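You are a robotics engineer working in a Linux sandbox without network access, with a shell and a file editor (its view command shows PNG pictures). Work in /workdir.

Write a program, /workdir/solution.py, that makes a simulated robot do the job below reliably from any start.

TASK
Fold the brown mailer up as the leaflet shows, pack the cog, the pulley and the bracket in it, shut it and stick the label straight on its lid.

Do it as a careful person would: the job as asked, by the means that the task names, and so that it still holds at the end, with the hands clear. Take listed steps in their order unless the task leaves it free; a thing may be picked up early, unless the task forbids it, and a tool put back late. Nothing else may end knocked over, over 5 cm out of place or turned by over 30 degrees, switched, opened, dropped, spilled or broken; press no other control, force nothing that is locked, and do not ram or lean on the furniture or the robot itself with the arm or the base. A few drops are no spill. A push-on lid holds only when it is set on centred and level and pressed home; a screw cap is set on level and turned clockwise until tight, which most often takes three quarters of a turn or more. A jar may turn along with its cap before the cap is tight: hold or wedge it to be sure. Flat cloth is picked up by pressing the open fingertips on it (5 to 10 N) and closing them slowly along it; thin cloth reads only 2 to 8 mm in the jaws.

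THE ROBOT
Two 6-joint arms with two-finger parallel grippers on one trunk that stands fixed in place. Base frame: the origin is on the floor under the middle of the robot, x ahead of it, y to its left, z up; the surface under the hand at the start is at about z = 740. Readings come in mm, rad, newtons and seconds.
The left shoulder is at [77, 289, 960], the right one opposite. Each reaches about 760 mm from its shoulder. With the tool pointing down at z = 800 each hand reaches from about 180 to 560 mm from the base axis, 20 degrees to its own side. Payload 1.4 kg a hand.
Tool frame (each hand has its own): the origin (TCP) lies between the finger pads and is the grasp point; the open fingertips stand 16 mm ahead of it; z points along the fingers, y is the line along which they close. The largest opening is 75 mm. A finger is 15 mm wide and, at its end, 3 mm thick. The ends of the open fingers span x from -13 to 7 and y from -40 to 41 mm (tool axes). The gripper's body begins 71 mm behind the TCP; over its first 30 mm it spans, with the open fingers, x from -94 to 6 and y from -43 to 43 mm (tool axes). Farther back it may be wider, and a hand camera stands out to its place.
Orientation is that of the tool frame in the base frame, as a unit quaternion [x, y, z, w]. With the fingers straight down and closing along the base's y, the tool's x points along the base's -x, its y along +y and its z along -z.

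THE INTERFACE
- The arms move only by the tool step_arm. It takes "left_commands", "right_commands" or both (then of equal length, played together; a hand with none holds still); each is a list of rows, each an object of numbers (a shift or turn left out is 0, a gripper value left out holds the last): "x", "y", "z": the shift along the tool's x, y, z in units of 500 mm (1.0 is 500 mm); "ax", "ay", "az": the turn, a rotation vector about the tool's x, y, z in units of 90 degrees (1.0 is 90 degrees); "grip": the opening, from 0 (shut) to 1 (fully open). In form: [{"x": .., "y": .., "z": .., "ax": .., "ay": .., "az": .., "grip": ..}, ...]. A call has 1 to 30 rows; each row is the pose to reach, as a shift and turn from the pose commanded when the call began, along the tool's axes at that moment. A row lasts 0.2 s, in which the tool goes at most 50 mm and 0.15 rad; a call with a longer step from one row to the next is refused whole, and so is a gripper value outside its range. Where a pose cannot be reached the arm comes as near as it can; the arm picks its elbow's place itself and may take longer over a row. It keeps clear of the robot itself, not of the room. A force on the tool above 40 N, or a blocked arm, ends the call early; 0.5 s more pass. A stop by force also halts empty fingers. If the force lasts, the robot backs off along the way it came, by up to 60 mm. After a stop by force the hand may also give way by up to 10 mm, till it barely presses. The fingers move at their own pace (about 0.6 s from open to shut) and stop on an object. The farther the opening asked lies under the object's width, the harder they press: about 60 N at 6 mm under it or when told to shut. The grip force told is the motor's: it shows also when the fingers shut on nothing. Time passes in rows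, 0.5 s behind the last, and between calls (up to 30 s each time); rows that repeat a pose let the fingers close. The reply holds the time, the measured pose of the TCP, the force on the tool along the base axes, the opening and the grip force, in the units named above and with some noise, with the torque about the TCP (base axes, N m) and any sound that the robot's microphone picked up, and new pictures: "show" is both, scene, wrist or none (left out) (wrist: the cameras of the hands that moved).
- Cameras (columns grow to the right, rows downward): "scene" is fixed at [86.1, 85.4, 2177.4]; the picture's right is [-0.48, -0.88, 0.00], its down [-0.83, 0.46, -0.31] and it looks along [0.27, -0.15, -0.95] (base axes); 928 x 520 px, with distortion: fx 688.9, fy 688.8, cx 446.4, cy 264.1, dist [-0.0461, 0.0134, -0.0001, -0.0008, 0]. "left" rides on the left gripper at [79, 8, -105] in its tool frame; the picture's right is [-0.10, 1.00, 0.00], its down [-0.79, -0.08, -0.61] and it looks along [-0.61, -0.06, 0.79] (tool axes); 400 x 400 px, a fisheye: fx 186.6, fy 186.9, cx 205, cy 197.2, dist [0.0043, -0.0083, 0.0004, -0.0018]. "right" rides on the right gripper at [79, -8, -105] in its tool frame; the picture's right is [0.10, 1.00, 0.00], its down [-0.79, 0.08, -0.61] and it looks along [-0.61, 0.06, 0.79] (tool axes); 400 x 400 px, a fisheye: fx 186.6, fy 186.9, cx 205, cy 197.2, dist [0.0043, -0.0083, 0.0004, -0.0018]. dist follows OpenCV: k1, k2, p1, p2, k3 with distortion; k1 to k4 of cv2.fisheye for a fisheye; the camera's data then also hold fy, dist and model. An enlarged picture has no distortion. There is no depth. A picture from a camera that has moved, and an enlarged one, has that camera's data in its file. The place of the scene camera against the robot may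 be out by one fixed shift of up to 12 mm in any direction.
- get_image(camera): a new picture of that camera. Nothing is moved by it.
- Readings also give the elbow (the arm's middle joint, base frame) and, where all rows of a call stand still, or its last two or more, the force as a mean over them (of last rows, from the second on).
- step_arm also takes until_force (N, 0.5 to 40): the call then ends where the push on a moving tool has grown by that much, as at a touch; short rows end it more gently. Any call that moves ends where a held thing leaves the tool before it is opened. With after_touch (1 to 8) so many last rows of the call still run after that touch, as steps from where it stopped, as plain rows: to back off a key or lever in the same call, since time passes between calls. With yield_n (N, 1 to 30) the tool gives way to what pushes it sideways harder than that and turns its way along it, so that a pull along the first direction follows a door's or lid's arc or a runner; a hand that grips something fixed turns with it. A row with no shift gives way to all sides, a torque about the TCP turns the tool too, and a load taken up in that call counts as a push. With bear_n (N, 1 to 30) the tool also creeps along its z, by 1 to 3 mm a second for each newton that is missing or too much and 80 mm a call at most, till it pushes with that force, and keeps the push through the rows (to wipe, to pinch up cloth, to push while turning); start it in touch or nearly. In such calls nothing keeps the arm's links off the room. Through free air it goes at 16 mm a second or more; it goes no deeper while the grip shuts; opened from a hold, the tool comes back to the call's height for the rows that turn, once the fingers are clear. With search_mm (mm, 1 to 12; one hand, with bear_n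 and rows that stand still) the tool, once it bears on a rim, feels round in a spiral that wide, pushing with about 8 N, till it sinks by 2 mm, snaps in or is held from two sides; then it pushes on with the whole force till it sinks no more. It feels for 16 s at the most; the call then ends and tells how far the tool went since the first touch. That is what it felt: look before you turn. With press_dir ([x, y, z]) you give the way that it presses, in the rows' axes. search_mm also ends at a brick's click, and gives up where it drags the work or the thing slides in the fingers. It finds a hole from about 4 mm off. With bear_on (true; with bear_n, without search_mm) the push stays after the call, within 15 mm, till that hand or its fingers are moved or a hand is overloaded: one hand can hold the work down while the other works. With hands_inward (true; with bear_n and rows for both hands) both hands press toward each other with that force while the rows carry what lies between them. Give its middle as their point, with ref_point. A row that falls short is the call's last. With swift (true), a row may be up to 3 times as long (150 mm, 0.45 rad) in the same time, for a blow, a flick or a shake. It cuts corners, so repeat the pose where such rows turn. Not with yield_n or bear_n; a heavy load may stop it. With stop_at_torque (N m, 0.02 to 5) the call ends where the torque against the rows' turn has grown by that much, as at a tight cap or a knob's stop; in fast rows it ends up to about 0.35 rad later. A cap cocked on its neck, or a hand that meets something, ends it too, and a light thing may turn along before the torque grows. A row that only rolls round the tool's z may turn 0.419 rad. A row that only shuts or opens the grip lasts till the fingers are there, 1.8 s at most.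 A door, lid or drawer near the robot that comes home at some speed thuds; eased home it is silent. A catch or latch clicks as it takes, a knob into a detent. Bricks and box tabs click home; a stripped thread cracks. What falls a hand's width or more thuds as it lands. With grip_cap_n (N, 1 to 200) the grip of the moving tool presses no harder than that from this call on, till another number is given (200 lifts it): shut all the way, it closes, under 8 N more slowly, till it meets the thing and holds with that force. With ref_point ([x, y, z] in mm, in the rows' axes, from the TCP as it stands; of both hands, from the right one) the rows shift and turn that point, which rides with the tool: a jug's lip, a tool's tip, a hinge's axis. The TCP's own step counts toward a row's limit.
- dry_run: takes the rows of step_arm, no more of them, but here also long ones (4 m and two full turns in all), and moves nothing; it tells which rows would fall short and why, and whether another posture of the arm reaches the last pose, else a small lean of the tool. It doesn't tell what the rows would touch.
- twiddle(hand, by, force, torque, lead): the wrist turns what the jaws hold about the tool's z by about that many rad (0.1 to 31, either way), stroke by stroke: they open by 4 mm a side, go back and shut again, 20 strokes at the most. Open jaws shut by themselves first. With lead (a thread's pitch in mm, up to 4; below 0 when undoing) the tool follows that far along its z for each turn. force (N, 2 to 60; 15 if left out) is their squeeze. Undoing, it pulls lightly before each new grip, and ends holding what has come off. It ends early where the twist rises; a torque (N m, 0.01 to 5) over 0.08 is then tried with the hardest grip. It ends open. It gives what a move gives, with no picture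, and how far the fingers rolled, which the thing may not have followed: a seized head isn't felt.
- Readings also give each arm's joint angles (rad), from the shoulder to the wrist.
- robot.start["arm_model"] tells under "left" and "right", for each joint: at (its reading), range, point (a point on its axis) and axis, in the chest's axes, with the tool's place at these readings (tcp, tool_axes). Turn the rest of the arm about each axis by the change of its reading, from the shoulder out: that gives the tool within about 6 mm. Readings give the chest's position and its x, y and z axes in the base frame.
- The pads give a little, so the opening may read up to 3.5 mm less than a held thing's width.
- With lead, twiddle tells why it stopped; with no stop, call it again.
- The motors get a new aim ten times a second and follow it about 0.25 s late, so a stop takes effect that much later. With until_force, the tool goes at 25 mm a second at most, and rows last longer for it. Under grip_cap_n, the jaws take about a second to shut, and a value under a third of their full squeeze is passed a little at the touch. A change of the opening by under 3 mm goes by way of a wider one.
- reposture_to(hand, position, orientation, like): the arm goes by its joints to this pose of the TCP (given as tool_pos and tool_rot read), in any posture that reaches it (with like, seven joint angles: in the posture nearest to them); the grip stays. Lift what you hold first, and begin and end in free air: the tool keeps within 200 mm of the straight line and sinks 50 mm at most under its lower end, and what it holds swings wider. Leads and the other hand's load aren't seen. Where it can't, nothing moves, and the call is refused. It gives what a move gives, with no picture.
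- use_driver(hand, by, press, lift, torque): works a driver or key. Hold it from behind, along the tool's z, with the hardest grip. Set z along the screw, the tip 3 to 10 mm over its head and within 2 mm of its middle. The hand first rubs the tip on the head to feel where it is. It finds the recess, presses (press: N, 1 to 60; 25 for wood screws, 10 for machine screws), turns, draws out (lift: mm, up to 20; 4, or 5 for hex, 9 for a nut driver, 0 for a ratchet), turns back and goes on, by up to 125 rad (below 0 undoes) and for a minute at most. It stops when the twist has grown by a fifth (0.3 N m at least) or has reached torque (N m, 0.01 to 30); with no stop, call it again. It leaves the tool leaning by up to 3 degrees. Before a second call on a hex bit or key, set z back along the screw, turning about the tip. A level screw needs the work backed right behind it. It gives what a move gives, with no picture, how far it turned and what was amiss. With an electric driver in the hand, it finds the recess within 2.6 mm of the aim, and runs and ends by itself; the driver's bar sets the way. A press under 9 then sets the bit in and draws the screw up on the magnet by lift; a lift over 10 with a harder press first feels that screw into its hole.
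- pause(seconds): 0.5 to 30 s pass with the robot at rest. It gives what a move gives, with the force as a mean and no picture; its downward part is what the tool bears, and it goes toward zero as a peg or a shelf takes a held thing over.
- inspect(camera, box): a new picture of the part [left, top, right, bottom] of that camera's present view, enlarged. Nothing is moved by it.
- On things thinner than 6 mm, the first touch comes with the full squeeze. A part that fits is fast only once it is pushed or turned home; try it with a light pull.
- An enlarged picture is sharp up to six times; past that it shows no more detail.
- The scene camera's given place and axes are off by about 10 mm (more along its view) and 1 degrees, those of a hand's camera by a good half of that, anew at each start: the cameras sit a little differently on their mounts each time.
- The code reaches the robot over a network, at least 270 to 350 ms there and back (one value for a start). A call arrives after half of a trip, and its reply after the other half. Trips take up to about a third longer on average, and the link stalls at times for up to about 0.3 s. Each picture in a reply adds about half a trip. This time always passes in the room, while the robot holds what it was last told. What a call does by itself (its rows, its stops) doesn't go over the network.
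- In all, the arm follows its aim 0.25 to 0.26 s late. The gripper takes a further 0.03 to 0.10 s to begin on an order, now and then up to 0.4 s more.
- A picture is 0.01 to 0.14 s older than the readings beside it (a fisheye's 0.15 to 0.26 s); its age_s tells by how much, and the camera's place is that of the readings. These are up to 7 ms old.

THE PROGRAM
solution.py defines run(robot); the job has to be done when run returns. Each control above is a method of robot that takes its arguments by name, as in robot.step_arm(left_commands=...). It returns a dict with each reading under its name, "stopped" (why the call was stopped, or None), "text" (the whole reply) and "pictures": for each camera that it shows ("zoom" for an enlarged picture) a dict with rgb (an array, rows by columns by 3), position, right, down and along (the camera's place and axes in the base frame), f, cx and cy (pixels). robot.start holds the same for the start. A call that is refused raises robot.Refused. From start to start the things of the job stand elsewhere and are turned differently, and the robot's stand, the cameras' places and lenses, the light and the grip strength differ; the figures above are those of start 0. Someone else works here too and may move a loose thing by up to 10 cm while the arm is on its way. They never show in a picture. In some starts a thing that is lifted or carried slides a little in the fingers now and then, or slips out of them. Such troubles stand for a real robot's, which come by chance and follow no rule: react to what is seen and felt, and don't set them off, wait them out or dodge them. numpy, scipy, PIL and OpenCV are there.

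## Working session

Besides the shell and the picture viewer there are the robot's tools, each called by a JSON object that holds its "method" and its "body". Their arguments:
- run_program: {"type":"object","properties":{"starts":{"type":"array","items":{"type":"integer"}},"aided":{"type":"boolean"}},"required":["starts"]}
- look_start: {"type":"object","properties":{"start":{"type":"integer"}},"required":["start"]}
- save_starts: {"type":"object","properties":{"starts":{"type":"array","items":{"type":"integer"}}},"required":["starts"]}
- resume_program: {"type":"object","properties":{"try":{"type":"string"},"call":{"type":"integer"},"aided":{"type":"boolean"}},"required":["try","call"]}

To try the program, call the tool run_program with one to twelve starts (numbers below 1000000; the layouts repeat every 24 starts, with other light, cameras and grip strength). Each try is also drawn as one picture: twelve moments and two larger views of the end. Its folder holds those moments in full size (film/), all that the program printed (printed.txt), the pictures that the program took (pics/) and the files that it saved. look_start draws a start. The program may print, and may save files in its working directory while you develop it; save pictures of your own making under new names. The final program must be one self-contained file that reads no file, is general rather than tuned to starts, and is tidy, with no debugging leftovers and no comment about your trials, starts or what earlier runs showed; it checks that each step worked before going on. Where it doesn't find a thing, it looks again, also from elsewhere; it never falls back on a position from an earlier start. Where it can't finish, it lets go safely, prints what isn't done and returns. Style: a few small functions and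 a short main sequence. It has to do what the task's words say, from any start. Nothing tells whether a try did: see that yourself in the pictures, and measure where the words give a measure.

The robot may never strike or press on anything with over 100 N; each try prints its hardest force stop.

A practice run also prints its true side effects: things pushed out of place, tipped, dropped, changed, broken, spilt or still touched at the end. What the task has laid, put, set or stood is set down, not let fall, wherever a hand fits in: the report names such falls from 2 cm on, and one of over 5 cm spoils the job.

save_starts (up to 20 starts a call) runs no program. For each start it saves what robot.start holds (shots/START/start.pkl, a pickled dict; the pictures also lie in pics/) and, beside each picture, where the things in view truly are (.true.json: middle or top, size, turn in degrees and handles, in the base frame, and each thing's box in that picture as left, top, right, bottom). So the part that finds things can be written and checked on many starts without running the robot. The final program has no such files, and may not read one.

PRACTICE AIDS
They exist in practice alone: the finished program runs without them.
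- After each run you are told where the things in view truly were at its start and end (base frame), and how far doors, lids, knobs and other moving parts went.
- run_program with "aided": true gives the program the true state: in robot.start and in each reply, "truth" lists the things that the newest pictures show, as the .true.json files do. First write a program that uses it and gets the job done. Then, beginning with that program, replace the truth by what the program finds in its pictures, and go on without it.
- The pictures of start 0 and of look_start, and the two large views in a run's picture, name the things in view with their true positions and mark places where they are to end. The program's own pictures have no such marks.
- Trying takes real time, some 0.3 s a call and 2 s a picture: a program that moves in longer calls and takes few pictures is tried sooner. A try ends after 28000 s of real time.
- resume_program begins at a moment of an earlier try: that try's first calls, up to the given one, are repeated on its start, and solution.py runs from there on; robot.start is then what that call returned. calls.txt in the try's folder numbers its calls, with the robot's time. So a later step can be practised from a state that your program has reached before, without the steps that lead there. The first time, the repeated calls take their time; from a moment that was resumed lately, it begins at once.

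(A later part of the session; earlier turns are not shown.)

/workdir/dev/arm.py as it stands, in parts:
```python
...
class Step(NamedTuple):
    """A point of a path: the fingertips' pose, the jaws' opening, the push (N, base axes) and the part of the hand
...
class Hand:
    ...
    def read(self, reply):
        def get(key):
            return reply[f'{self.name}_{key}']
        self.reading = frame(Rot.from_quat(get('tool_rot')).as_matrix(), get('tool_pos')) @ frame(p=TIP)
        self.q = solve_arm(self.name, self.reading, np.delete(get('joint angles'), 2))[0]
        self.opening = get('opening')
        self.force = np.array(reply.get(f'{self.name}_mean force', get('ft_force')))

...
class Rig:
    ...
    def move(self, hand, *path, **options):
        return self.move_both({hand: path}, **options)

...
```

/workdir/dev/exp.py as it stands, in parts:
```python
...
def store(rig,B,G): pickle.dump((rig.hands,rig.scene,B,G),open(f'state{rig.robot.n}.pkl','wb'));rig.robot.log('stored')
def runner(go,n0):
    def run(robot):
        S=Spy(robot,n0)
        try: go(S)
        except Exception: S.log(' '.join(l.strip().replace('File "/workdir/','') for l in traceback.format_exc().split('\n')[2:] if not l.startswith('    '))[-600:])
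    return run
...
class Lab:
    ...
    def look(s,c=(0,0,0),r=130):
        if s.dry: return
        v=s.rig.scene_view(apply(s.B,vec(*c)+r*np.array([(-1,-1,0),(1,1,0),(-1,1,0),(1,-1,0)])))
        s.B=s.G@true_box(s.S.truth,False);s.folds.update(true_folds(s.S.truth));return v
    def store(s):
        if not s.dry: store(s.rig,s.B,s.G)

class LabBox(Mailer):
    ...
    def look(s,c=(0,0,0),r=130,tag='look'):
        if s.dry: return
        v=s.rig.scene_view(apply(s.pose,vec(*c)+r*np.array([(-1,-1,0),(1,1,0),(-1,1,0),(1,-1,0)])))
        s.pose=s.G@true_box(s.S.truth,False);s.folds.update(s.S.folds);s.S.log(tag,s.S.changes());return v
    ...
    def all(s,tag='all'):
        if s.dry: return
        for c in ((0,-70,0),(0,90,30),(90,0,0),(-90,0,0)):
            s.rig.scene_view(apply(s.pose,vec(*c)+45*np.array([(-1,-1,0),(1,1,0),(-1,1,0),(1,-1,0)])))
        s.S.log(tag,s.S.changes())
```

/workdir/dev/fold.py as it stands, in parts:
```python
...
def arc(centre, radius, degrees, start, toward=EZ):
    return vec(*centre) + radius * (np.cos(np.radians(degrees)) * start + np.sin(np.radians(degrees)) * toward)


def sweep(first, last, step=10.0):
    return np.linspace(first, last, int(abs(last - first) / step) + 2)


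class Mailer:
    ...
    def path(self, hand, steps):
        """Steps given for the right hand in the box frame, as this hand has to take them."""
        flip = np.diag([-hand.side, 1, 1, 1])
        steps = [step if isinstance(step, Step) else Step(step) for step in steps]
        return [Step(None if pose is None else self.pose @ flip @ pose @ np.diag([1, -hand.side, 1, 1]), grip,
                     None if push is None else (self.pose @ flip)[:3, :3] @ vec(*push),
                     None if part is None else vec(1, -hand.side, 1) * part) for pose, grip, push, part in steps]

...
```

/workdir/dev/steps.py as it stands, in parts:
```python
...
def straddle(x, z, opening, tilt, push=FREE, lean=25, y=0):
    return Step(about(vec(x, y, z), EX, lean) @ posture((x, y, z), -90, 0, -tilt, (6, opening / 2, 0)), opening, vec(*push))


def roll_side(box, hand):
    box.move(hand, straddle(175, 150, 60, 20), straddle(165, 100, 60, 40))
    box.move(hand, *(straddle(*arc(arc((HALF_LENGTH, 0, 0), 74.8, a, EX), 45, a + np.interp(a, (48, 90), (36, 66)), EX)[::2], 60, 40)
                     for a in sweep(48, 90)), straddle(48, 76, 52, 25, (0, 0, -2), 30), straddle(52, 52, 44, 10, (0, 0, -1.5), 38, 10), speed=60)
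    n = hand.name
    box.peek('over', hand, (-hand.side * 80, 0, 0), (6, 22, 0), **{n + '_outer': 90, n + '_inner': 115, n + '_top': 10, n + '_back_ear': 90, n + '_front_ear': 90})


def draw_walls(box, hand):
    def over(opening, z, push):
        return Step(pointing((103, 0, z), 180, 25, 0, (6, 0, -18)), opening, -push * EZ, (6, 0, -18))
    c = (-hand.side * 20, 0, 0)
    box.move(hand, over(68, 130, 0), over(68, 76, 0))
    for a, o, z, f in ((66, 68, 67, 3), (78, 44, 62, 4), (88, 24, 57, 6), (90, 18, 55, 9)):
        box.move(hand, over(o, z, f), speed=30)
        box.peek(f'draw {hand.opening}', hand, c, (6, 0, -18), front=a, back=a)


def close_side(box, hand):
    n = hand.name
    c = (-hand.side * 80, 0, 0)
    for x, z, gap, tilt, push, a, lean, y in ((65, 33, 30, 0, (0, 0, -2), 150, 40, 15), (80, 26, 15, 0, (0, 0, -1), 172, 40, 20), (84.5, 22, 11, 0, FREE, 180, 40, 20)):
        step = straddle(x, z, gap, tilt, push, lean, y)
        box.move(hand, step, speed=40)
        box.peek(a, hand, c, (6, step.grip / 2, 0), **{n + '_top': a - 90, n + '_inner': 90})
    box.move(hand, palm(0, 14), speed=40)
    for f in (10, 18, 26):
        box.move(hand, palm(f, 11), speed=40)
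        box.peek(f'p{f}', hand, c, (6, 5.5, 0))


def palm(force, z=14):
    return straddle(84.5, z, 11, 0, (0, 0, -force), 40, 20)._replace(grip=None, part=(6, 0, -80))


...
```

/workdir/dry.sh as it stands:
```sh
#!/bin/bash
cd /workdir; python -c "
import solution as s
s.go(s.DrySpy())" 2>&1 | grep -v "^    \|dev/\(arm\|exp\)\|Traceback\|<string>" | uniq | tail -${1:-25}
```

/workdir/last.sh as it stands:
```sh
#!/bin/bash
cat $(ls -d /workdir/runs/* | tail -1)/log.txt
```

```bash
cd /workdir; cat dev/kin.py dev/cam.py dev/calib.py dev/dbg.py
```

```text
import cv2
import numpy as np
from scipy.spatial.transform import Rotation as Rot

# ---------------------------------------------------------------- geometry
HANDS = ('left', 'right')
SIDE = {'left': 1.0, 'right': -1.0}
EX, EY, EZ = np.eye(3)
TIP = np.array([0.0, 0.0, 16.0])            # middle of the shut fingertips, tool frame


def vec(*v):
    return np.array(v, float)


def unit(v):
    v = np.asarray(v, float)
    return v / np.linalg.norm(v, axis=-1, keepdims=True)


def rotation(rotvec):
    return cv2.Rodrigues(np.asarray(rotvec, float))[0]


def rotvec(R):
    half = vec(R[2, 1] - R[1, 2], R[0, 2] - R[2, 0], R[1, 0] - R[0, 1]) / 2
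    sin, cos = np.linalg.norm(half), (np.trace(R) - 1) / 2
    return half * np.arctan2(sin, cos) / max(sin, 1e-30) if cos > -0.99 else Rot.from_matrix(R).as_rotvec()


def turn(axis, degrees):
    return rotation(np.asarray(axis, float) * np.radians(degrees))


def frame(R=np.eye(3), p=(0, 0, 0)):
    T = np.eye(4)
    T[:3, :3], T[:3, 3] = R, p
    return T


def inverse(T):
    return frame(T[:3, :3].T, -T[:3, :3].T @ T[:3, 3])


def apply(T, points):
    return np.asarray(points, float) @ T[:3, :3].T + T[:3, 3]


def about(point, axis, degrees):
    R = turn(axis, degrees)
    return frame(R, point - R @ point)


def nudge(six):
    return frame(rotation(six[3:6]), six[:3])


def blend(A, B, t):
    R = A[:3, :3] @ rotation(t * rotvec(A[:3, :3].T @ B[:3, :3]))
    return frame(R, A[:3, 3] + t * (B[:3, 3] - A[:3, 3]))


def aim(z, x):
    """Tool axes with the fingers along z and the camera side as near to x as can be."""
    z = unit(z)
    x = unit(np.asarray(x, float) - z * np.dot(x, z))
    return np.column_stack([x, np.cross(z, x), z])


def wrap(degrees, period=360.0):
    return (degrees + period / 2) % period - period / 2


# ---------------------------------------------------------------- arm kinematics
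Q_REST = vec(0, 0, np.pi / 2, np.pi / 2, np.pi / 2, 0)
Q_LOW = vec(-2.583, -1.536, 0.035, -1.536, 0.035, -2.059)
Q_HIGH = vec(3.019, 2.059, 3.054, 1.536, 3.107, 2.059)


def chain(hand, q):
    """Frames of the six links and of the fingertips at joint angles q."""
    s = SIDE[hand]
    y = 300 * s
    joints = (((60, y, 919), -s * EZ), ((80, y, 960), EY), ((80, y, 1224), EY),
              ((325, y, 1284), EY), ((325, y, 1210), s * EX), ((325, y, 1175), s * EZ))
    T, points, axes = np.eye(4), [], []
    for (p, axis), angle in zip(joints, np.degrees(q - Q_REST)):
        points.append(apply(T, p))
        axes.append(T[:3, :3] @ axis)
        T = T @ about(vec(*p), axis, angle)
    tips = T @ frame(np.diag([-1.0, 1, -1]), (281, y, 1043.7 - TIP[2]))
    return np.array(points), np.array(axes), tips


def jacobian(points, axes, p):
    return np.vstack([np.cross(axes, p - points).T, axes.T])


def solve_arm(hand, T, q=None):
    """Joint angles that put the fingertips at T, and by how much (rad) they stay inside their ranges."""
    if q is None:
        d = T[:3, 3] - 170 * T[:3, 2] - 44 * T[:3, 0] - vec(60, 300 * SIDE[hand], 0)
        q = vec(-SIDE[hand] * np.arctan2(d[1], d[0]), 0.6, 1.6, 0.8, np.pi / 2, 0)
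    for _ in range(60):
        points, axes, now = chain(hand, q)
        error = np.r_[(T[:3, 3] - now[:3, 3]) / 300, rotvec(T[:3, :3] @ now[:3, :3].T)]
        if np.abs(error).max() < 1e-4:
            q[5] = wrap(q[5], 2 * np.pi)
            return q, min((q - Q_LOW).min(), (Q_HIGH - q).min(), q[2] - 0.3)
        J = jacobian(points, axes, now[:3, 3]) / vec(300, 300, 300, 1, 1, 1)[:, None]
        step = np.linalg.solve(J.T @ J + 1e-3 * np.eye(6), J.T @ error)
        q = q + step / max(1.0, np.abs(step).max() / 0.4)
    return q, -1.0
from box import *

# ---------------------------------------------------------------- pictures
class View:
    """A picture with its lens and the pose of its camera."""

    def __init__(self, picture, pose=None):
        self.rgb = picture['rgb'].astype(np.float32)
        self.focal = vec(picture['f'], picture.get('fy', picture['f']))
        self.centre = vec(picture['cx'], picture['cy'])
        self.dist = np.asarray(picture.get('dist', np.zeros(5)), float)
        self.fisheye = picture.get('model') == 'fisheye'
        axes = np.column_stack([picture[k] for k in ('right', 'down', 'along')])
        self.pose = frame(Rot.from_matrix(axes).as_matrix(), picture['position']) if pose is None else pose

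    def project(self, points, pose=None):
        p = apply(inverse(self.pose if pose is None else pose), points)
        k = self.dist
        if self.fisheye:
            r = np.hypot(p[..., 0], p[..., 1]) + 1e-9
            a = np.arctan2(r, p[..., 2])
            a2 = np.minimum(a * a, 1.8)
            xy = p[..., :2] * (a * (1 + a2 * (k[0] + a2 * (k[1] + a2 * (k[2] + a2 * k[3])))) / r)[..., None]
        else:
            x, y = p[..., 0] / p[..., 2], p[..., 1] / p[..., 2]
            r2 = np.minimum(x * x + y * y, 3.0)
            s = 1 + r2 * (k[0] + r2 * (k[1] + r2 * k[4]))
            xy = np.stack([x * s + 2 * k[2] * x * y + k[3] * (r2 + 2 * x * x),
                           y * s + k[2] * (r2 + 2 * y * y) + 2 * k[3] * x * y], -1)
        return xy * self.focal + self.centre

    def holds(self, pixels, margin=3):
        size = vec(*self.rgb.shape[1::-1])
        inside = np.all((pixels >= margin) & (pixels <= size - 1 - margin), -1)
        if self.fisheye:
            inside &= np.linalg.norm(pixels - self.centre, axis=-1) < size[0] / 2 - margin
        return inside

    def chroma(self, blur=0.8):
        log = np.log(cv2.GaussianBlur(self.rgb, (0, 0), blur) + 4)
        return log[..., :2] - log[..., 1:]


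def sample(image, pixels):
    return cv2.remap(image, np.float32(pixels), None, cv2.INTER_LINEAR, borderMode=cv2.BORDER_REPLICATE)


def across(view, points, along, outward):
    """Pixels of edge points, and the picture's directions across the edge, pointing outward."""
    at = view.project(points)
    t = view.project(points + 0.5 * along) - at
    n = unit(np.column_stack([t[:, 1], -t[:, 0]]) + 1e-9)
    sign = np.sign(np.sum(n * (view.project(points + 0.5 * outward) - at), 1))
    return at, n * sign[:, None]


def step_along(score, at, normals, reach, width):
    """Where along each line a score map falls from high to low, and how clearly."""
    s = np.arange(-reach - width, reach + width + 0.01, 0.5)
    total = np.cumsum(sample(score, at[:, None] + normals[:, None] * s[None, :, None]), 1)
    w = int(2 * width)
    drop = (2 * total[:, w:-w] - total[:, :-2 * w] - total[:, 2 * w:]) / w
    return peak(drop, s[w:-w] + 0.25)


def peak(rows, s):
    i = np.clip(rows.argmax(1), 1, rows.shape[1] - 2)
    a, b, c = (rows[np.arange(len(rows)), i + d] for d in (-1, 0, 1))
    shift = np.clip(0.5 * (a - c) / np.minimum(a - 2 * b + c, -1e-9), -1, 1)
    return s[i] + shift * (s[1] - s[0]), np.where((b >= a) & (b >= c), b, 0.0)


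def sharpest(view, at, normals, reach):
    """Where along each line the colour changes most, and by how much."""
    s = np.arange(-reach - 1, reach + 1.01, 0.5)
    line = sample(view.rgb, at[:, None] + normals[:, None] * s[None, :, None])
    change = np.linalg.norm(line[:, 4:] - line[:, :-4], axis=2) / (np.linalg.norm(line.mean(1), axis=1)[:, None] + 20)
    return peak(change, s[2:-2])


def card_colour(view, box):
    grid = np.mgrid[-80:81:10, -90:200:10].reshape(2, -1).T
    pixels = view.project(apply(box, np.pad(grid, ((0, 0), (0, 1)))))
    pixels = pixels[view.holds(pixels)][None]
    lit = sample(view.rgb, pixels)[0, :, 0] > 70
    return np.median(sample(view.chroma(), pixels)[0][lit], 0)


def card_map(view, colour):
    d = (view.chroma() - colour) / vec(0.05, 0.11)
    return np.float32(1 / (1 + np.sum(d * d, -1) ** 2)) * (view.rgb[..., 0] > 35)


def blank_edges(view, box, card, reach):
    """Points of the flat blank's outline (box frame), the pixels where they show, and the edge's normals there."""
    eye = apply(inverse(box), view.pose[:3, 3])
    far_side = np.sum((eye - RIM) * RIM_NORMALS, 1) < 0
    points = RIM + np.outer(far_side, CARD * EZ)
    outward = RIM_NORMALS @ box[:3, :3].T
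    at, normals = across(view, apply(box, points), np.cross(EZ, outward), outward)
    offset, clear = step_along(card, at, normals, reach, max(3, reach // 2))
    found = at + normals * offset[:, None]
    if reach <= 4:
        offset, change = sharpest(view, found, normals, 1.5)
        found, clear = found + normals * offset[:, None], clear * (change > 0)
    beyond = sample(view.rgb, (found + 3 * normals)[None])[0]
    within = sample(view.rgb, (found - 3 * normals)[None])[0]
    good = (clear > 0.4) & view.holds(found, 6) & (beyond[:, 0] > 0.7 * within[:, 0])
    return points[good], found[good], normals[good]


def edge_errors(view, pose, box, edges):
    points, found, normals = edges
    return np.sum((view.project(apply(box, points), pose) - found) * normals, 1)


def place_camera(view, box, reaches=(24, 16, 12, 8, 6, 4, 3, 3)):
    """Move the view's camera till the flat blank at this pose fits the picture. Gives the edges that agree."""
    first = view.pose
    for reach in reaches:
        edges = blank_edges(view, box, card_map(view, card_colour(view, box)), reach)
        def errors(six):
            return np.r_[edge_errors(view, first @ nudge(six), box, edges) / (reach / 8), six / vec(8, 8, 8, .08, .08, .08)]
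        start = inverse(first) @ view.pose
        fit = least_squares(errors, np.r_[start[:3, 3], rotvec(start[:3, :3])], loss='cauchy', x_scale=vec(1, 1, 1, .005, .005, .005))
        view.pose = first @ nudge(fit.x)
    agree = np.abs(edge_errors(view, view.pose, box, edges)) < 1.2
    return tuple(e[agree] for e in edges)
from arm import *

# ---------------------------------------------------------------- calibration
FINGER_ENDS = np.array([(5.5, -38.7, -0.4), (5.5, 38.7, -0.4)])


def table_pose(x, y, yaw):
    return frame(turn(EZ, yaw), (x, y, TABLE))


def yaw_of(T):
    return np.degrees(np.arctan2(T[1, 0], T[0, 0]))


def finger_ends(view):
    """Pixels of the ends of the two open fingers, in a view posed in the frame of the fingertips."""
    grey = cv2.GaussianBlur(view.rgb[..., 0], (0, 0), 0.7)
    found = []
    for end in FINGER_ENDS:
        at, root = view.project([end, end + vec(0, np.sign(end[1]) * 6, -45)])
        size = np.linalg.norm(at - root)
        rows, columns = np.indices(grey.shape)
        pixels = np.stack([columns, rows], -1)
        near = np.linalg.norm(pixels - at, axis=-1) < size
        dark, light = np.percentile(grey[near], (3, 60))
        _, parts, stats, _ = cv2.connectedComponentsWithStats(np.uint8(near & (grey < (dark + light) / 2)))
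        finger = pixels[parts == 1 + stats[1:, cv2.CC_STAT_AREA].argmax()]
        way = (at - root) / size
        reach = finger @ way
        last = finger[reach > reach.max() - size / 12].mean(0)
        found.append(last + way * (reach.max() + 0.4 - last @ way))
    return np.array(found)


def see_fingers(rig, hand):
    """An enlarged view of the open fingertips, its pose against the hand's camera, and their pixels in it."""
    whole = rig.robot.get_image(camera=hand.name)['pictures'][hand.name]
    u, v = View(whole, hand.mount).project(FINGER_ENDS).mean(0)
    zoom = View(rig.robot.inspect(camera=hand.name, box=[int(x) for x in (u - 72, v - 72, u + 72, v + 72)])['pictures']['zoom'])
    swing = frame(View(whole).pose[:3, :3].T @ zoom.pose[:3, :3])
    zoom.pose = hand.mount @ swing
    return zoom, swing, finger_ends(zoom)


def fit_arms(hands, sights, fingers, box):
    """Fit both arms' errors and the blank's pose to the camera poses seen against the blank, and to the fingertips."""
    size = ERROR_SPREAD.size
    loads = {hand: [gravity_torques(hand.name, q) for q, _ in sights[hand]] for hand in hands}
    known = {}

    def tips_for(hand, errors):
        key = (hand.name, errors[:4].tobytes())
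        if key not in known:
            known[key] = [true_tips(hand.name, q, errors, load) for (q, _), load in zip(sights[hand], loads[hand])]
        return known[key]

    def unpack(x):
        errors = [x[3 + i * size:3 + (i + 1) * size].reshape(ERROR_SPREAD.shape) * ERROR_SPREAD for i in range(len(hands))]
        return box @ frame(turn(EZ, x[2]), (x[0], x[1], 0)), errors

    def residuals(x):
        blank, all_errors = unpack(x)
        out = [x[3:]]
        for hand, errors in zip(hands, all_errors):
            mount = hand.mount @ nudge(errors[4])
            for tips, (_, camera) in zip(tips_for(hand, errors), sights[hand]):
                gap = inverse(tips) @ blank @ camera @ inverse(mount)
                out += [gap[:3, 3] / 0.7, rotvec(gap[:3, :3]) / 0.003]
            view, swing, pixels = fingers[hand]
            out.append((view.project(FINGER_ENDS, mount @ swing) - pixels).ravel() / view.focal[0] / 0.002)
        return np.concatenate(out)

    fit = least_squares(residuals, np.zeros(3 + len(hands) * size), loss='soft_l1', f_scale=2, max_nfev=15)
    blank, all_errors = unpack(fit.x)
    for hand, errors in zip(hands, all_errors):
        hand.errors = errors
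    return blank, fit.fun[len(hands) * size:]
from cam import *
import json,pickle,os,sys
np.set_printoptions(precision=2,suppress=True,linewidth=200)
NAMES={'front wall':'front','back wall':'back','lid':'lid','tuck flap':'tuck'}
for s in HANDS: NAMES.update({f'{s} front ear':f'{s} front ear',f'{s} back ear':f'{s} back ear',f'{s} outer wall':f'{s} outer',f'{s} wall top':f'{s} top',f'{s} inner wall':f'{s} inner',f'{s} lid wing':f'{s} wing'})
PIV={'front':(0,-51.5),'back':(0,51.5),'lid':(0,119.5),'tuck':(0,219.3)}
for sg,s in ((-1,'left'),(1,'right')): PIV.update({f'{s} front ear':(sg*89.9,-86.3),f'{s} back ear':(sg*89.9,86.3),f'{s} outer':(sg*93.2,0),f'{s} top':(sg*161.3,0),f'{s} inner':(sg*168.1,0),f'{s} wing':(sg*82.1,167.7)})
def true_folds(truth):
    return {NAMES[t['name'][13:]]:t['now'] for t in truth if 'now' in t and t['name'].startswith('brown')}
def true_box(truth,flat=True):
    m=[t for t in truth if t['name']=='brown mailer'][0]
    A=[(0,0)];B=[m['centre'][:2]]
    for t in truth:
        if 'pivot' in t and t['name'].startswith('brown'):
            n=NAMES[t['name'][13:]]
            if flat or PANELS[n][0]=='floor': A.append(PIV[n]);B.append(t['pivot'][:2])
    A=np.pad(np.array(A,float),((0,0),(0,1)));B=np.array(B)
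    f=lambda x:frame(turn(EZ,x[2]),(x[0],x[1],TABLE))
    r=least_squares(lambda x:np.r_[(apply(f(x),A)[:,:2]-B).ravel(),x[2]-m['yaw']],[*m['centre'][:2],m['yaw']])
    return f(r.x)
def xyyaw(B): return np.r_[B[:2,3],np.degrees(np.arctan2(B[1,0],B[0,0]))]
def draw_box(view,box,folds={},s=2,im=None,col=(0,255,255)):
    if im is None: im=cv2.resize(view.rgb[...,::-1].astype(np.uint8),None,fx=s,fy=s,interpolation=cv2.INTER_CUBIC)
    F=panel_frames(folds)
    for n,p in PANELS.items():
        o=p[3]; pts=np.vstack([a+np.linspace(0,1,8)[:,None]*(b-a) for a,b in zip(o,np.roll(o,-1,0))])
        px=view.project(apply(box@F[n],np.c_[pts,np.full(len(pts),CARD/2)]))
        cv2.polylines(im,[np.int32(((px+.5)*s-.5)*16)],True,col,1,cv2.LINE_AA,4)
    return im

class Spy:
    """wraps the robot: counts calls, logs"""
    def __init__(s,robot,n0=0):
        s._r=robot; s.start=robot.start; s.Refused=robot.Refused; s.n=n0; s.last=robot.start; s.truth=robot.start.get('truth',[])
        s.folds={};s.told={}
        s.f=open('log.txt','a'); s.full=open('full.txt','a')
    def __getattr__(s,name):
        def call(**kw):
            r=getattr(s._r,name)(**kw); s.n+=1; s.last=r
            if 'truth' in r: s.truth=r['truth'];s.folds.update(true_folds(s.truth))
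            s.full.write(f'#{s.n} {name} '+str({k:(len(v) if 'commands' in k else v) for k,v in kw.items()})+'\n'+r['text']+'\n'+s.state()+'\n'); s.full.flush()
            if r.get('stopped'): s.log('STOPPED',r['stopped'])
            for l in r['text'].split('\n'):
                if 'sound' in l or 'heard' in l or 'click' in l or 'leant' in l or 'out of reach' in l: s.log(l.replace('out of reach, approached as far as the arm can','OOR'))
            return r
        return call
    def state(s):
        m=[t for t in s.truth if t['name']=='brown mailer']
        ab=lambda k:''.join(w[0] for w in k.split()).upper() if ' ' in k else k
        return (f"box{[int(x) for x in m[0]['centre']]} {m[0]['yaw']:.0f} t{m[0]['tilt']:.0f} " if m else '')+' '.join(f'{ab(k)}={v:.0f}' for k,v in sorted(true_folds(s.truth).items()) if abs(v)>.5)
    def changes(s):
        m=[t for t in s.truth if t['name']=='brown mailer']
        ab=lambda k:''.join(w[0] for w in k.split()).upper() if ' ' in k else k
        now={ab(k):v for k,v in s.folds.items()}
        if m: now.update(X=m[0]['centre'][0],Y=m[0]['centre'][1],Z=m[0]['centre'][2]-741,yaw=m[0]['yaw'],tilt=m[0]['tilt'])
        ch={k:v for k,v in now.items() if abs(v-s.told.get(k,0))>1.2};s.told.update(ch)
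        return ' '.join(f'{k}={v:.0f}' for k,v in sorted(ch.items()))
    def log(s,*a):
        print(f'#{s.n}',*a,file=s.f,flush=True)
```

View /workdir/v/leaflet.png

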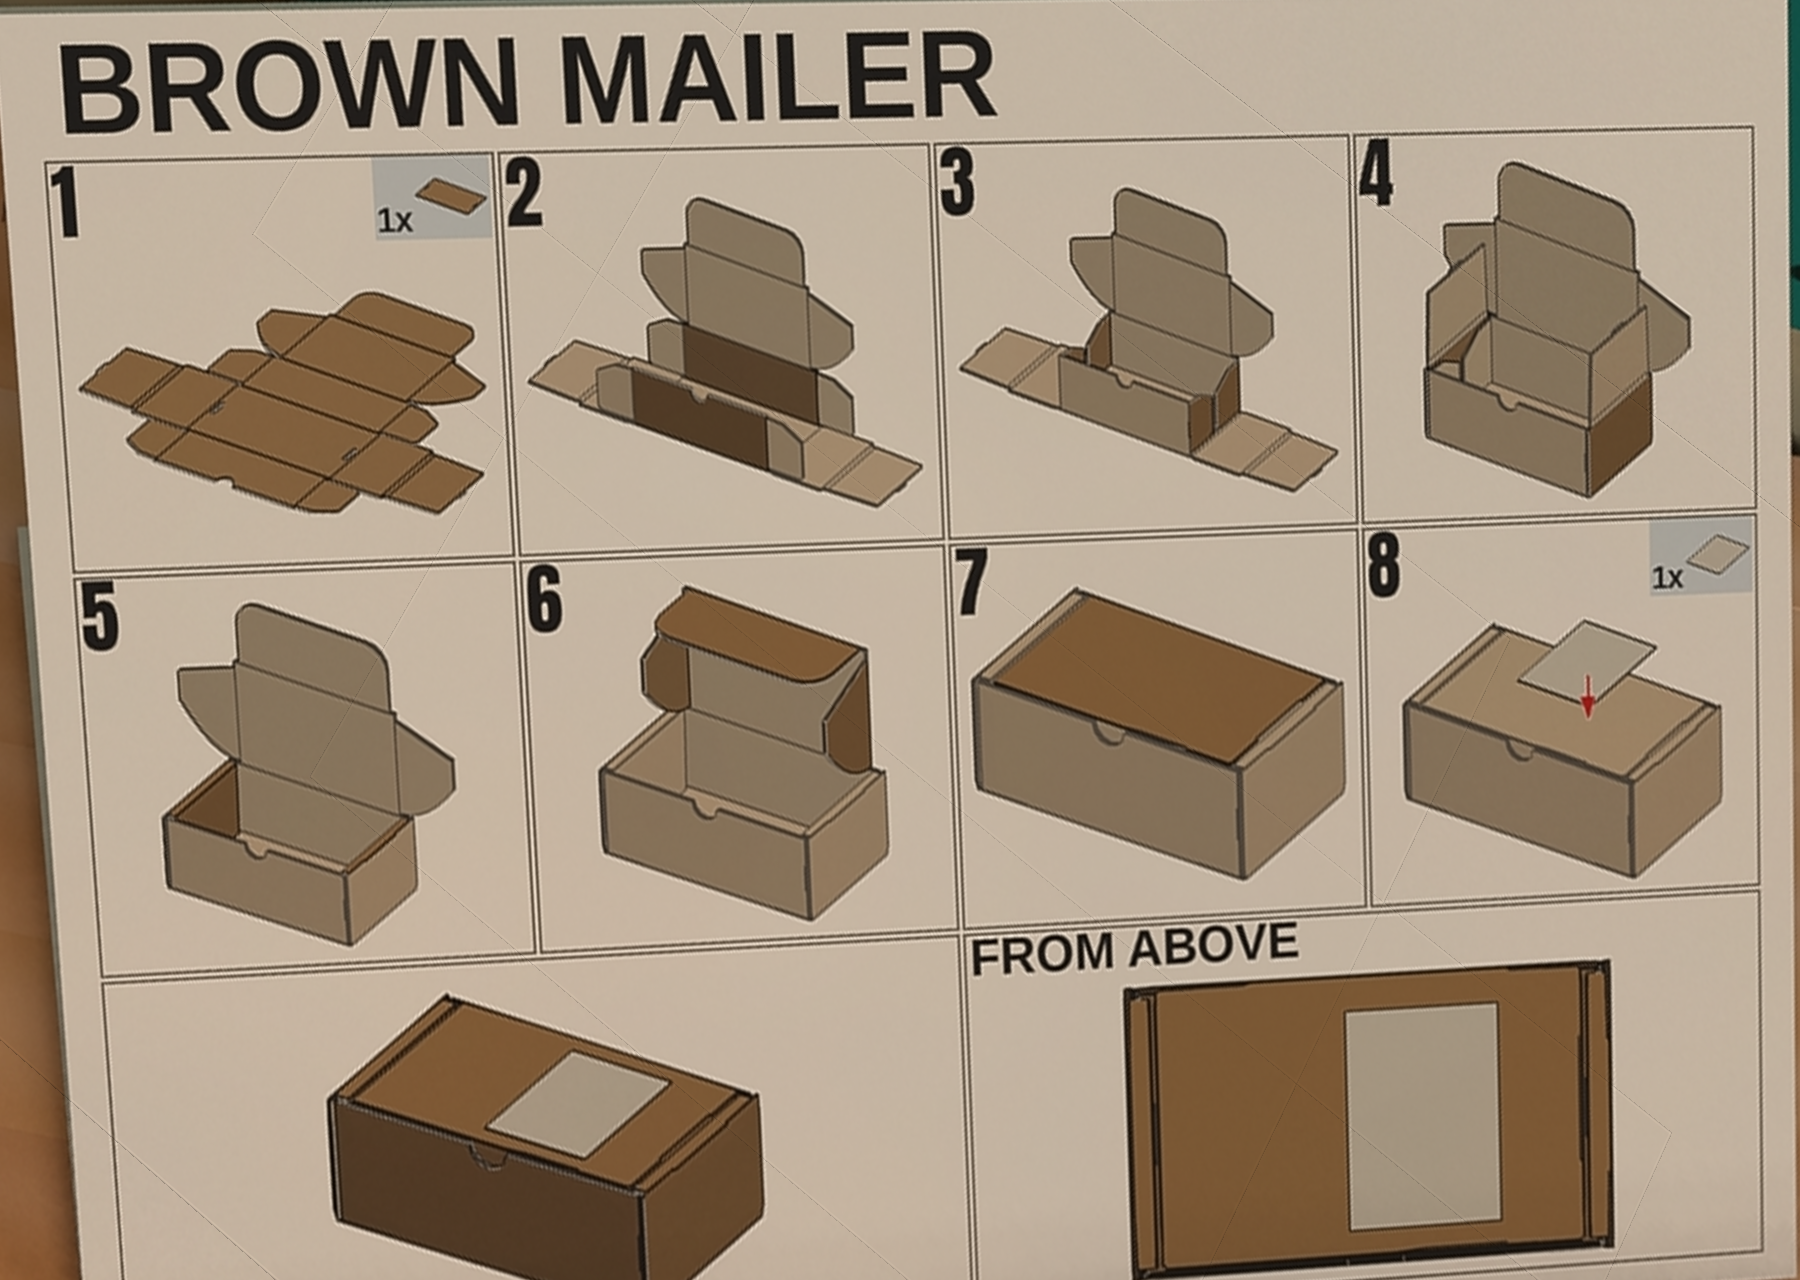

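```bash
cd /workdir; python - <<'E'
import re
s=open('dev/steps.py').read()
s=s.replace("""    box.move(hand, straddle(175, 150, 60, 20), straddle(165, 100, 60, 40))
    box.move(hand, *(straddle(*arc(arc((HALF_LENGTH, 0, 0), 74.8, a, EX), 45, a + np.interp(a, (48, 90), (36, 66)), EX)[::2], 60, 40)
                     for a in sweep(48, 90))""","""    box.move(hand, straddle(210, 150, 60, 20), straddle(200, 80, 60, 30))
    box.move(hand, *(straddle(*arc(arc((HALF_LENGTH, 0, 0), 74.8, a, EX), 45, a + np.interp(a, (48, 90), (36, 66)), EX)[::2], 60, min(40, a + 6))
                     for a in sweep(26, 90))""")
i=s.index('def draw_walls');j=s.index('def close_side');s=s[:i]+s[j:]
open('dev/steps.py','w').write(s)
E
cat > solution.py <<'E'
import sys; sys.path.insert(0,'/workdir/dev')
from exp import *
def go(S):
    m=LabBox(S,'/workdir/runs/048_start14/state550.pkl');L,R=m.rig.hands
    c=(70,0,0);m.look(c)
    roll_side(m,R);m.all();m.store()
    close_side(m,R);m.all();m.store()
    m.move(R,palm(0));m.move(R,Step(grip=30),Step(),straddle(75,35,30,0,lean=40),speed=80);m.look(c);m.all();m.store()
run=runner(go,550)
E
ls runs/048_start14; ./dry.sh
```

```text
calls.txt
film
film.png
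full.txt
log.txt
pics
printed.txt
solution.py
state550.pkl
state557.pkl
state574.pkl
state581.pkl
roll_side:176 ['body 6 cam']
roll_side:177 ['body 6 cam', 'card -1 r:f-3~right inner']
close_side:188 ['body 6 cam', 'card 1 r:f-2~right top']
peek 150 1 r:f-2~right outer
close_side:188 ['body 6 cam', 'card 0 r:f-2~right outer']
peek 172 0 r:f-2~right outer
close_side:188 ['body 6 cam', 'card -1 r:f+2~right inner']
peek 180 0 r:f+2~right inner
close_side:190 ['body 6 cam', 'card 1 r:f+3~right inner']
close_side:192 ['body 6 cam', 'card -1 r:body~right top']
go:8 ['body 6 cam', 'card -1 r:body~right top']
go:8 ['body 6 cam', 'card 1 r:body~right top']
```

{"method": "resume_program", "body": {"try": "048_start14", "call": 550, "aided": true}}

```text
start 14: the program ran to its end; ended at 764 s after 34 calls; force stops 0; side effects: post box is still touched; post box right inner is still touched; picture: runs/049_start14/film.png
truly, at the start (base frame, mm): brown mailer middle [342.0, 29.0, 741.0], turned -108.0 degrees; cog middle [511.0, 156.0, 748.0], turned -55.0 degrees; brown mailer inside top [346.0, 28.0, 743.0], turned -108.0 degrees; pulley middle [432.0, 298.0, 748.0], turned 138.0 degrees; bracket middle [541.0, 264.0, 748.0], turned -125.0 degrees; label middle [510.0, -414.0, 815.0], turned -96.0 degrees; brown mailer right outer wall middle [302.0, -92.0, 741.0], turned to -0.0 degrees (shut 90.0, open 0.0); brown mailer right wall top middle [290.0, -127.0, 741.0], turned to -0.0 degrees (shut 90.0, open 0.0); brown mailer right inner wall middle [279.0, -162.0, 741.0], turned to -0.0 degrees (shut 90.0, open 0.0); brown mailer right back ear middle [387.0, -104.0, 741.0], turned to 0.0 degrees (shut 90.0, open 0.0); brown mailer right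 front ear middle [227.0, -51.0, 741.0], turned to -0.0 degrees (shut 90.0, open 0.0); brown mailer back wall middle [424.0, 2.0, 741.0], turned to -0.0 degrees (shut 90.0, open 0.0); brown mailer right lid wing middle [469.0, -126.0, 741.0], turned to 0.0 degrees (shut 90.0, open 0.0); brown mailer front wall middle [262.0, 56.0, 741.0], turned to 0.0 degrees (shut 90.0, open 0.0); brown mailer lid middle [503.0, -24.0, 741.0], turned to -0.0 degrees (shut 90.0, open 0.0); brown mailer left back ear middle [458.0, 110.0, 741.0], turned to 0.0 degrees (shut 90.0, open 0.0)
truly, at the end (base frame, mm): brown mailer middle [370.0, -9.0, 741.0], turned -90.0 degrees; cog middle [511.0, 156.0, 748.0], turned -55.0 degrees; pulley middle [432.0, 298.0, 748.0], turned 138.0 degrees; bracket middle [541.0, 264.0, 748.0], turned -125.0 degrees; label middle [510.0, -414.0, 815.0], turned -96.0 degrees; brown mailer right inner wall middle [370.0, -82.0, 786.0], turned to 105.7 degrees (shut 90.0, open 0.0); brown mailer right wall top middle [370.0, -102.0, 812.0], turned to 44.8 degrees (shut 90.0, open 0.0); brown mailer right outer wall middle [370.0, -103.0, 776.0], turned to 88.6 degrees (shut 90.0, open 0.0); brown mailer right front ear middle [335.0, -100.0, 778.0], turned to 89.1 degrees (shut 90.0, open 0.0); brown mailer right back ear middle [412.0, -100.0, 780.0], turned to 88.9 degrees (shut 90.0, open 0.0); brown mailer left front ear middle [334.0, 87.0, 778.0], turned to 73.1 degrees (shut 90.0, open 0.0); brown mailer left back ear middle [413.0, 88.0, 780.0], turned to 72.1 degrees (shut 90.0, open 0.0); brown mailer front wall middle [312.0, -9.0, 775.0], turned to 79.1 degrees (shut 90.0, open 0.0); brown mailer back wall middle [434.0, -9.0, 773.0],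 turned to 69.0 degrees (shut 90.0, open 0.0); brown mailer left outer wall middle [370.0, 118.0, 742.0], turned to 0.0 degrees (shut 90.0, open 0.0); brown mailer right lid wing middle [463.0, -116.0, 851.0], turned to 0.6 degrees (shut 90.0, open 0.0)
truly, parts that move: brown mailer right outer wall turns from 90 (shut) to 0 (open) degrees: -0 at the start, -0 to 90.4 on the way, 88.6 at the end; brown mailer right wall top turns from 90 (shut) to 0 (open) degrees: -0 at the start, -0 to 62.5 on the way, 44.8 at the end; brown mailer right inner wall turns from 90 (shut) to 0 (open) degrees: -0 at the start, -0 to 133.5 on the way, 105.7 at the end; brown mailer right back ear turns from 90 (shut) to 0 (open) degrees: 0 at the start, 0 to 90 on the way, 88.9 at the end; brown mailer right front ear turns from 90 (shut) to 0 (open) degrees: -0 at the start, -0 to 90 on the way, 89.1 at the end; brown mailer back wall turns from 90 (shut) to 0 (open) degrees: -0 at the start, -0 to 88.6 on the way, 69 at the end; brown mailer right lid wing turns from 90 (shut) to 0 (open) degrees: 0 at the start, 0 to 0.6 on the way, 0.6 at the end; brown mailer front wall turns from 90 (shut) to 0 (open) degrees: 0 at the start, 0 to 92.7 on the way, 79.1 at the end
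```

```bash
cd /workdir; ./last.sh
```

```text
#551 look 
#554 over 52 10 52 | 53 7 48 | F -0.4 1.1 0.9 | RBE=88 RFE=88 RI=116 RO=86 RT=10 back=70
#558 all RI=120 RO=89 RT=8
#558 stored
#559 the right forearm leant on something, up to 5 N
#560 150 65 15 33 | 65 13 36 | F 1.4 -2.1 1.9 | RBE=90 RFE=90 RI=134 RO=90 RT=12
#561 STOPPED stopped in row 2 (right hand): the held thing left the tool; the commanded pose is now the measured one
#561 the right forearm leant on something, up to 6 N
#562 left hand OOR: row 5 (row 5: the arm would meet the robot's body; short by 6.0 mm and 0.017 rad)
#563 172 80 20 26 | 85 19 28 | F 1.1 -0.3 3.2 | RI=121 RT=49 X=370 Y=-10
#564 STOPPED stopped in row 1 (right hand): the held thing left the tool; the commanded pose is now the measured one
#566 180 84 20 22 | 87 20 25 | F 0.7 -0.4 3.3 | RI=120 RT=57
#569 p10 85 20 11 | 88 20 11 | F 0.4 0.3 12.9 | 
#571 p18 85 20 11 | 89 19 10 | F 1.3 0.4 17.8 | RT=59
#573 p26 85 20 11 | 93 14 5 | F 1.8 -0.8 25.9 | RI=117 RT=61
#577 all RI=116 RT=62
#577 stored
#580 look RBE=89 RI=105 RO=88 RT=44
#584 all RI=107 RT=45
#584 stored
```

```bash
cd /workdir; for r in 038 039 040 041 042 043; do echo "== $r"; grep -v "stored\|STOPPED" runs/${r}_start14/log.txt | cut -c1-150 | tail -14; done
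```

```text
== 038
#532 look 
#535 up 52 -0 95 | 52 -1 95 | F 0.2 -1.3 1.4 | RBE=90 RFE=90 RI=62 RO=90 RT=6
#537 90 48 0 78 | 50 0 76 | F 0.8 -0.8 0.5 | RBE=88 RFE=88 RI=85 RO=87 RT=11
#539 120 52 10 54 | 55 5 49 | F 1.2 -0.5 1.6 | RI=119 RO=86 RT=10
#541 150 65 20 36 | 64 12 35 | F 0.6 -2.0 4.5 | RBE=90 RFE=90 RI=134 RO=90 RT=15
#543 172 81 14 31 | 81 14 31 | F -0.7 1.0 0.2 | RI=124 RT=45 X=366
#545 180 84 25 28 | 83 26 31 | F 0.3 -0.4 1.7 | RI=121 RT=51 X=378
#547 press 5 10.9 84 27 28 | 84 27 28 | F 0.6 -0.2 -0.2 | RT=56 X=380
#549 press 12 10.5 84 25 17 | 90 18 13 | F 0.3 0.0 12.4 | RI=117 RT=62 X=376 Y=-10
#551 press 20 10.5 84 25 15 | 90 17 11 | F 1.0 -0.7 19.3 | RI=104 RT=75
#553 press 28 10.5 84 25 14 | 96 13 4 | F 2.0 -1.5 27.9 | RI=101 RT=78
#555 squeezed 8.8 90 25 14 | 100 12 5 | F 2.3 -0.8 27.9 | 
#557 look RI=105 RT=74
== 039
#558 look 
#568 80 35 -73 51 | 36 -69 51 | F 0.9 -1.1 -0.4 | RI=108 RT=72 X=392 Y=-12 yaw=-95
#570 90 35 -64 51 | 38 -61 52 | F 1.8 -1.8 0.9 | RI=111 RT=69 X=398 yaw=-97
#572 92 35 -62 51 | 38 -51 53 | F -0.4 0.9 -1.4 | X=405 Y=-14 yaw=-99
#575 look RI=113 RT=66 X=395 Y=-11 front=68 yaw=-95
== 040
#532 look 
#535 up 82 0 89 | 76 -1 91 | F -0.2 1.6 1.0 | RBE=89 RFE=89 RI=51 RO=89 RT=4
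#537 80 75 0 81 | 63 -7 76 | F 1.1 -0.5 2.5 | RBE=93 RFE=93 RI=77 RO=92 RT=10
#539 100 68 0 73 | 55 -8 70 | F 2.2 1.0 3.4 | RBE=108 RFE=112 RI=83 RO=98
#541 125 66 0 60 | 69 -15 44 | F -1.8 1.5 0.8 | RBE=89 RFE=89 RI=134 RO=90
#543 150 69 0 44 | 70 -14 37 | F 1.3 -3.0 6.3 | RT=15
#550 170 78 -0 30 | 80 -12 25 | F -0.6 -0.9 1.8 | RI=123 RT=46 X=363
#553 180 84 -0 22 | 87 -10 16 | F -1.7 0.1 1.8 | RI=120 RT=57
#555 squeezed 8.6 90 5 25 | 93 -5 17 | F -0.3 -1.6 3.1 | RT=59
#557 look RBE=75 RFE=86 RI=77 RO=53 RT=32
== 041
#576 look 
#576 ['stopped', 'text', '3.56 times; it has an f, cx and cy of its own', 'truth', 'pictures']
#580 look RBE=75 RFE=83 RI=71 RO=52 RT=43 Y=-7
#584 [{'name': 'brown mailer right inner wall', 'centre': [384.0, -114.0, 808.0], 'handles': [[386.0, -90.0, 816.0]], 'moves': 'turns', 'axis': [-1.0,
== 042
#547 180 85 20 22 | 85 20 24 | F 0.1 -0.7 1.0 | RI=121 RT=55
#550 p14 84 20 14 | 84 17 10 | F -0.4 2.1 7.8 | RI=116 RT=62 X=370
#552 clamp 9.0 84 20 14 | 85 16 10 | F -0.9 1.9 8.1 | RT=64
#554 look 
#557 78 40 -64 52 | 48 -80 49 | F 1.8 -5.2 0.9 | RI=114 RT=66 X=375 Y=-7 yaw=-92
#559 90 40 -53 53 | 48 -73 49 | F 0.4 -5.7 2.2 | X=380 Y=-10 yaw=-95
#561 look 
#564 75 58 96 160 | 66 98 148 | F 1.6 5.4 -0.6 | X=373 Y=-7 Z=3 back=68 lid=12 tilt=2 yaw=-91
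#566 88 58 60 165 | 67 63 155 | F 1.2 3.5 -0.3 | X=367 Y=-5 Z=5 lid=24 yaw=-88
#568 94 58 43 165 | 67 45 153 | F 1.7 6.0 -2.8 | X=365 lid=32
#570 p26 85 20 14 | 85 8 6 | F 1.0 -1.8 23.1 | RT=68 Z=3
#572 rel 85 20 14 | 85 8 6 | F -0.3 -2.0 23.1 | X=367 lid=15
#575 look RI=106 RO=89 RT=52 X=363 Y=-29 Z=49 tilt=17 yaw=-96
#576 look 
== 043
#453 tilted Y=-16 Z=29 tilt=31 yaw=-87
#456 flat LI=49 LO=3 LT=2 X=377 Y=-13 Z=15 back=34 lid=2 tilt=6
#458 100 60 26 164 | 59 22 162 | F 0.6 -3.0 0.2 | LBE=-1 LO=-0 LT=0 X=380 Z=3 lid=7 tilt=3
#460 125 60 3 75 | 61 -5 73 | F 0.8 1.4 2.1 | back=132 lid=5
#462 140 60 -14 60 | 58 -15 63 | F -0.2 3.6 4.1 | LBE=-4 RBE=-4 back=138 lid=9
#464 150 60 -23 48 | 56 -24 55 | F 0.3 4.0 5.5 | RBE=-11 back=142 front=27 lid=17
#466 160 60 -30 34 | 59 -43 36 | F 0.5 -1.5 5.4 | RBE=-16 back=144 front=20 lid=43
#469 look RBE=-4 lid=20
#472 60 35 -80 45 | 37 -78 47 | F 1.8 -5.1 -1.8 | X=391 Y=-17 front=55 yaw=-83
#474 100 35 -42 52 | 37 -39 52 | F 1.1 -5.9 0.4 | back=84 front=92
#476 138 35 -12 35 | 40 -17 37 | F 3.4 -10.4 17.5 | LI=48 X=396 front=114 yaw=-81
#478 150 35 -6 26 | 40 -14 33 | F 4.4 -9.4 20.7 | LT=2 front=118
#480 160 35 -2 18 | 40 -13 31 | F 5.0 -10.0 30.3 | front=120
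#483 look X=392 back=83 front=68 yaw=-83
```

View /workdir/runs/049_start14/film.png

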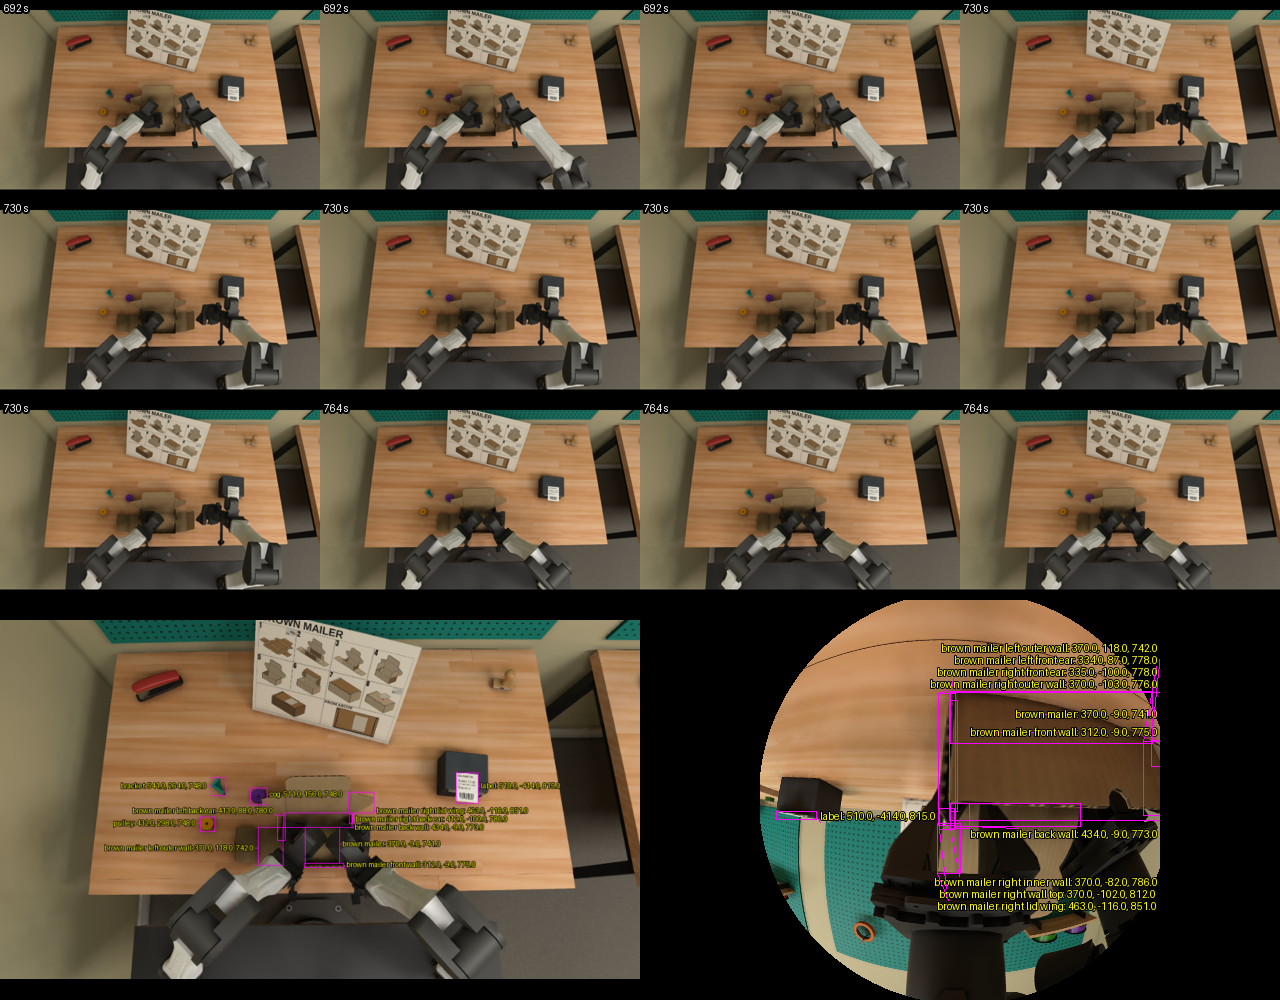

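```bash
cd /workdir; sed -n '/^def fold_ear/,/^def raise_side/p' dev/steps_old1.py; grep -v "stored" runs/044_start14/log.txt | cut -c1-150 | tail -32
```

```text
def fold_ear(box, hand, side):
    name = hand.name + ('_back_ear' if side > 0 else '_front_ear')
    leans = ((174, 165), (35, 38), (-32, -35)) if side > 0 else ((162, 180), (36, 45), (-35, -20))
    def at(a, push=0.0):
        tip = arc((EAR_FOLD, side * 55.5, 23), 38, a - 7, EX, -side * EY)
        return Step(pointing(tip, *(np.interp(a, (0, 135), v) for v in leans)), 0, arc(-EZ * push * np.interp(a, (70, 130), (0, 0.8)), push, a + 90, EX, -side * EY))
    start = shift(0, side * 8, 0) @ at(-20).pose
    box.move(hand, Step(shift(60, 0, 40) @ start @ frame(turn(EZ, 15)), 0), shift(30, 0, 10) @ start, start)
    box.expect(check=0)
    for a0, a1 in ((0, 110), (110, 142)):
        box.move(hand, *(at(a, np.interp(a, (0, 20, 60, 140), (0, 1.5, 1.8, 3.3))) for a in sweep(a0, a1)), speed=50)
        box.peek(a1, hand, (-hand.side * 60, side * 50, 0), **{name: a1})
    box.move(hand, *(at(a, np.interp(a, (80, 140), (0, 2.5))) for a in sweep(142, 55, 20)))
    box.expect(check=1, **{name: 77})
    box.move(hand, shift(60, 0, 50) @ at(55).pose)
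    box.look((-hand.side * 60, 0, 0))


def raise_side(box, hand, helper):
#450 look LBE=1 LI=47
#454 look LI=39 LO=4 LT=1 X=370 Y=-5 Z=0 back=34 front=26 tilt=0 yaw=-88
#457 hook 55 -9 35 | 57 -7 39 | F 1.1 -4.9 6.7 | LFE=-5 LO=0 RFE=-5 X=373 front=138 yaw=-90
#459 hook 55 -5 29 | 58 -3 34 | F 0.1 -7.4 13.6 | LFE=-21 RFE=-21 front=145
#461 hook 55 -2 25 | 58 -0 30 | F 1.4 -6.5 15.1 | LFE=-36 RFE=-36 front=150
#463 look LFE=-20 RFE=-20 front=84
#469 tilted LFE=-16 LI=48 X=365 Z=29 tilt=30
#472 flat LO=3 LT=3 X=374 Y=-1 Z=9 lid=3 tilt=4
#474 100 60 26 164 | 60 23 162 | F -0.3 -2.5 0.3 | LBE=-1 LO=0 Z=1 lid=7 tilt=0
#476 125 60 3 75 | 60 -3 73 | F -0.1 1.3 1.0 | RFE=-16 back=128 lid=4
#478 133 60 16 44 | 59 5 49 | F -0.6 -0.3 4.4 | RBE=-2 back=136 lid=2
#480 146 60 7 35 | 58 -2 44 | F 0.8 5.5 10.0 | RBE=-8 back=141
#482 152 60 3 30 | 59 -6 38 | F 0.5 4.6 12.9 | RBE=-19 back=146
#485 look LBE=-7 RBE=-7 Y=-3
#489 look LI=39 LT=1 back=79
#492 112 80 19 23 | 84 36 28 | F 2.3 -2.5 -0.1 | LBE=109 back=63
#495 look LBE=56 back=72
#498 112 80 -19 23 | 84 -14 21 | F 1.9 -0.4 -0.7 | LFE=105 front=82
#501 look LFE=54 front=78
#504 File "solution.py", line 9, in go dev/fold.py", line 45, in press dev/fold.py", line 38, in move dev/arm.py", line 152, in move dev/arm.py", line
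```

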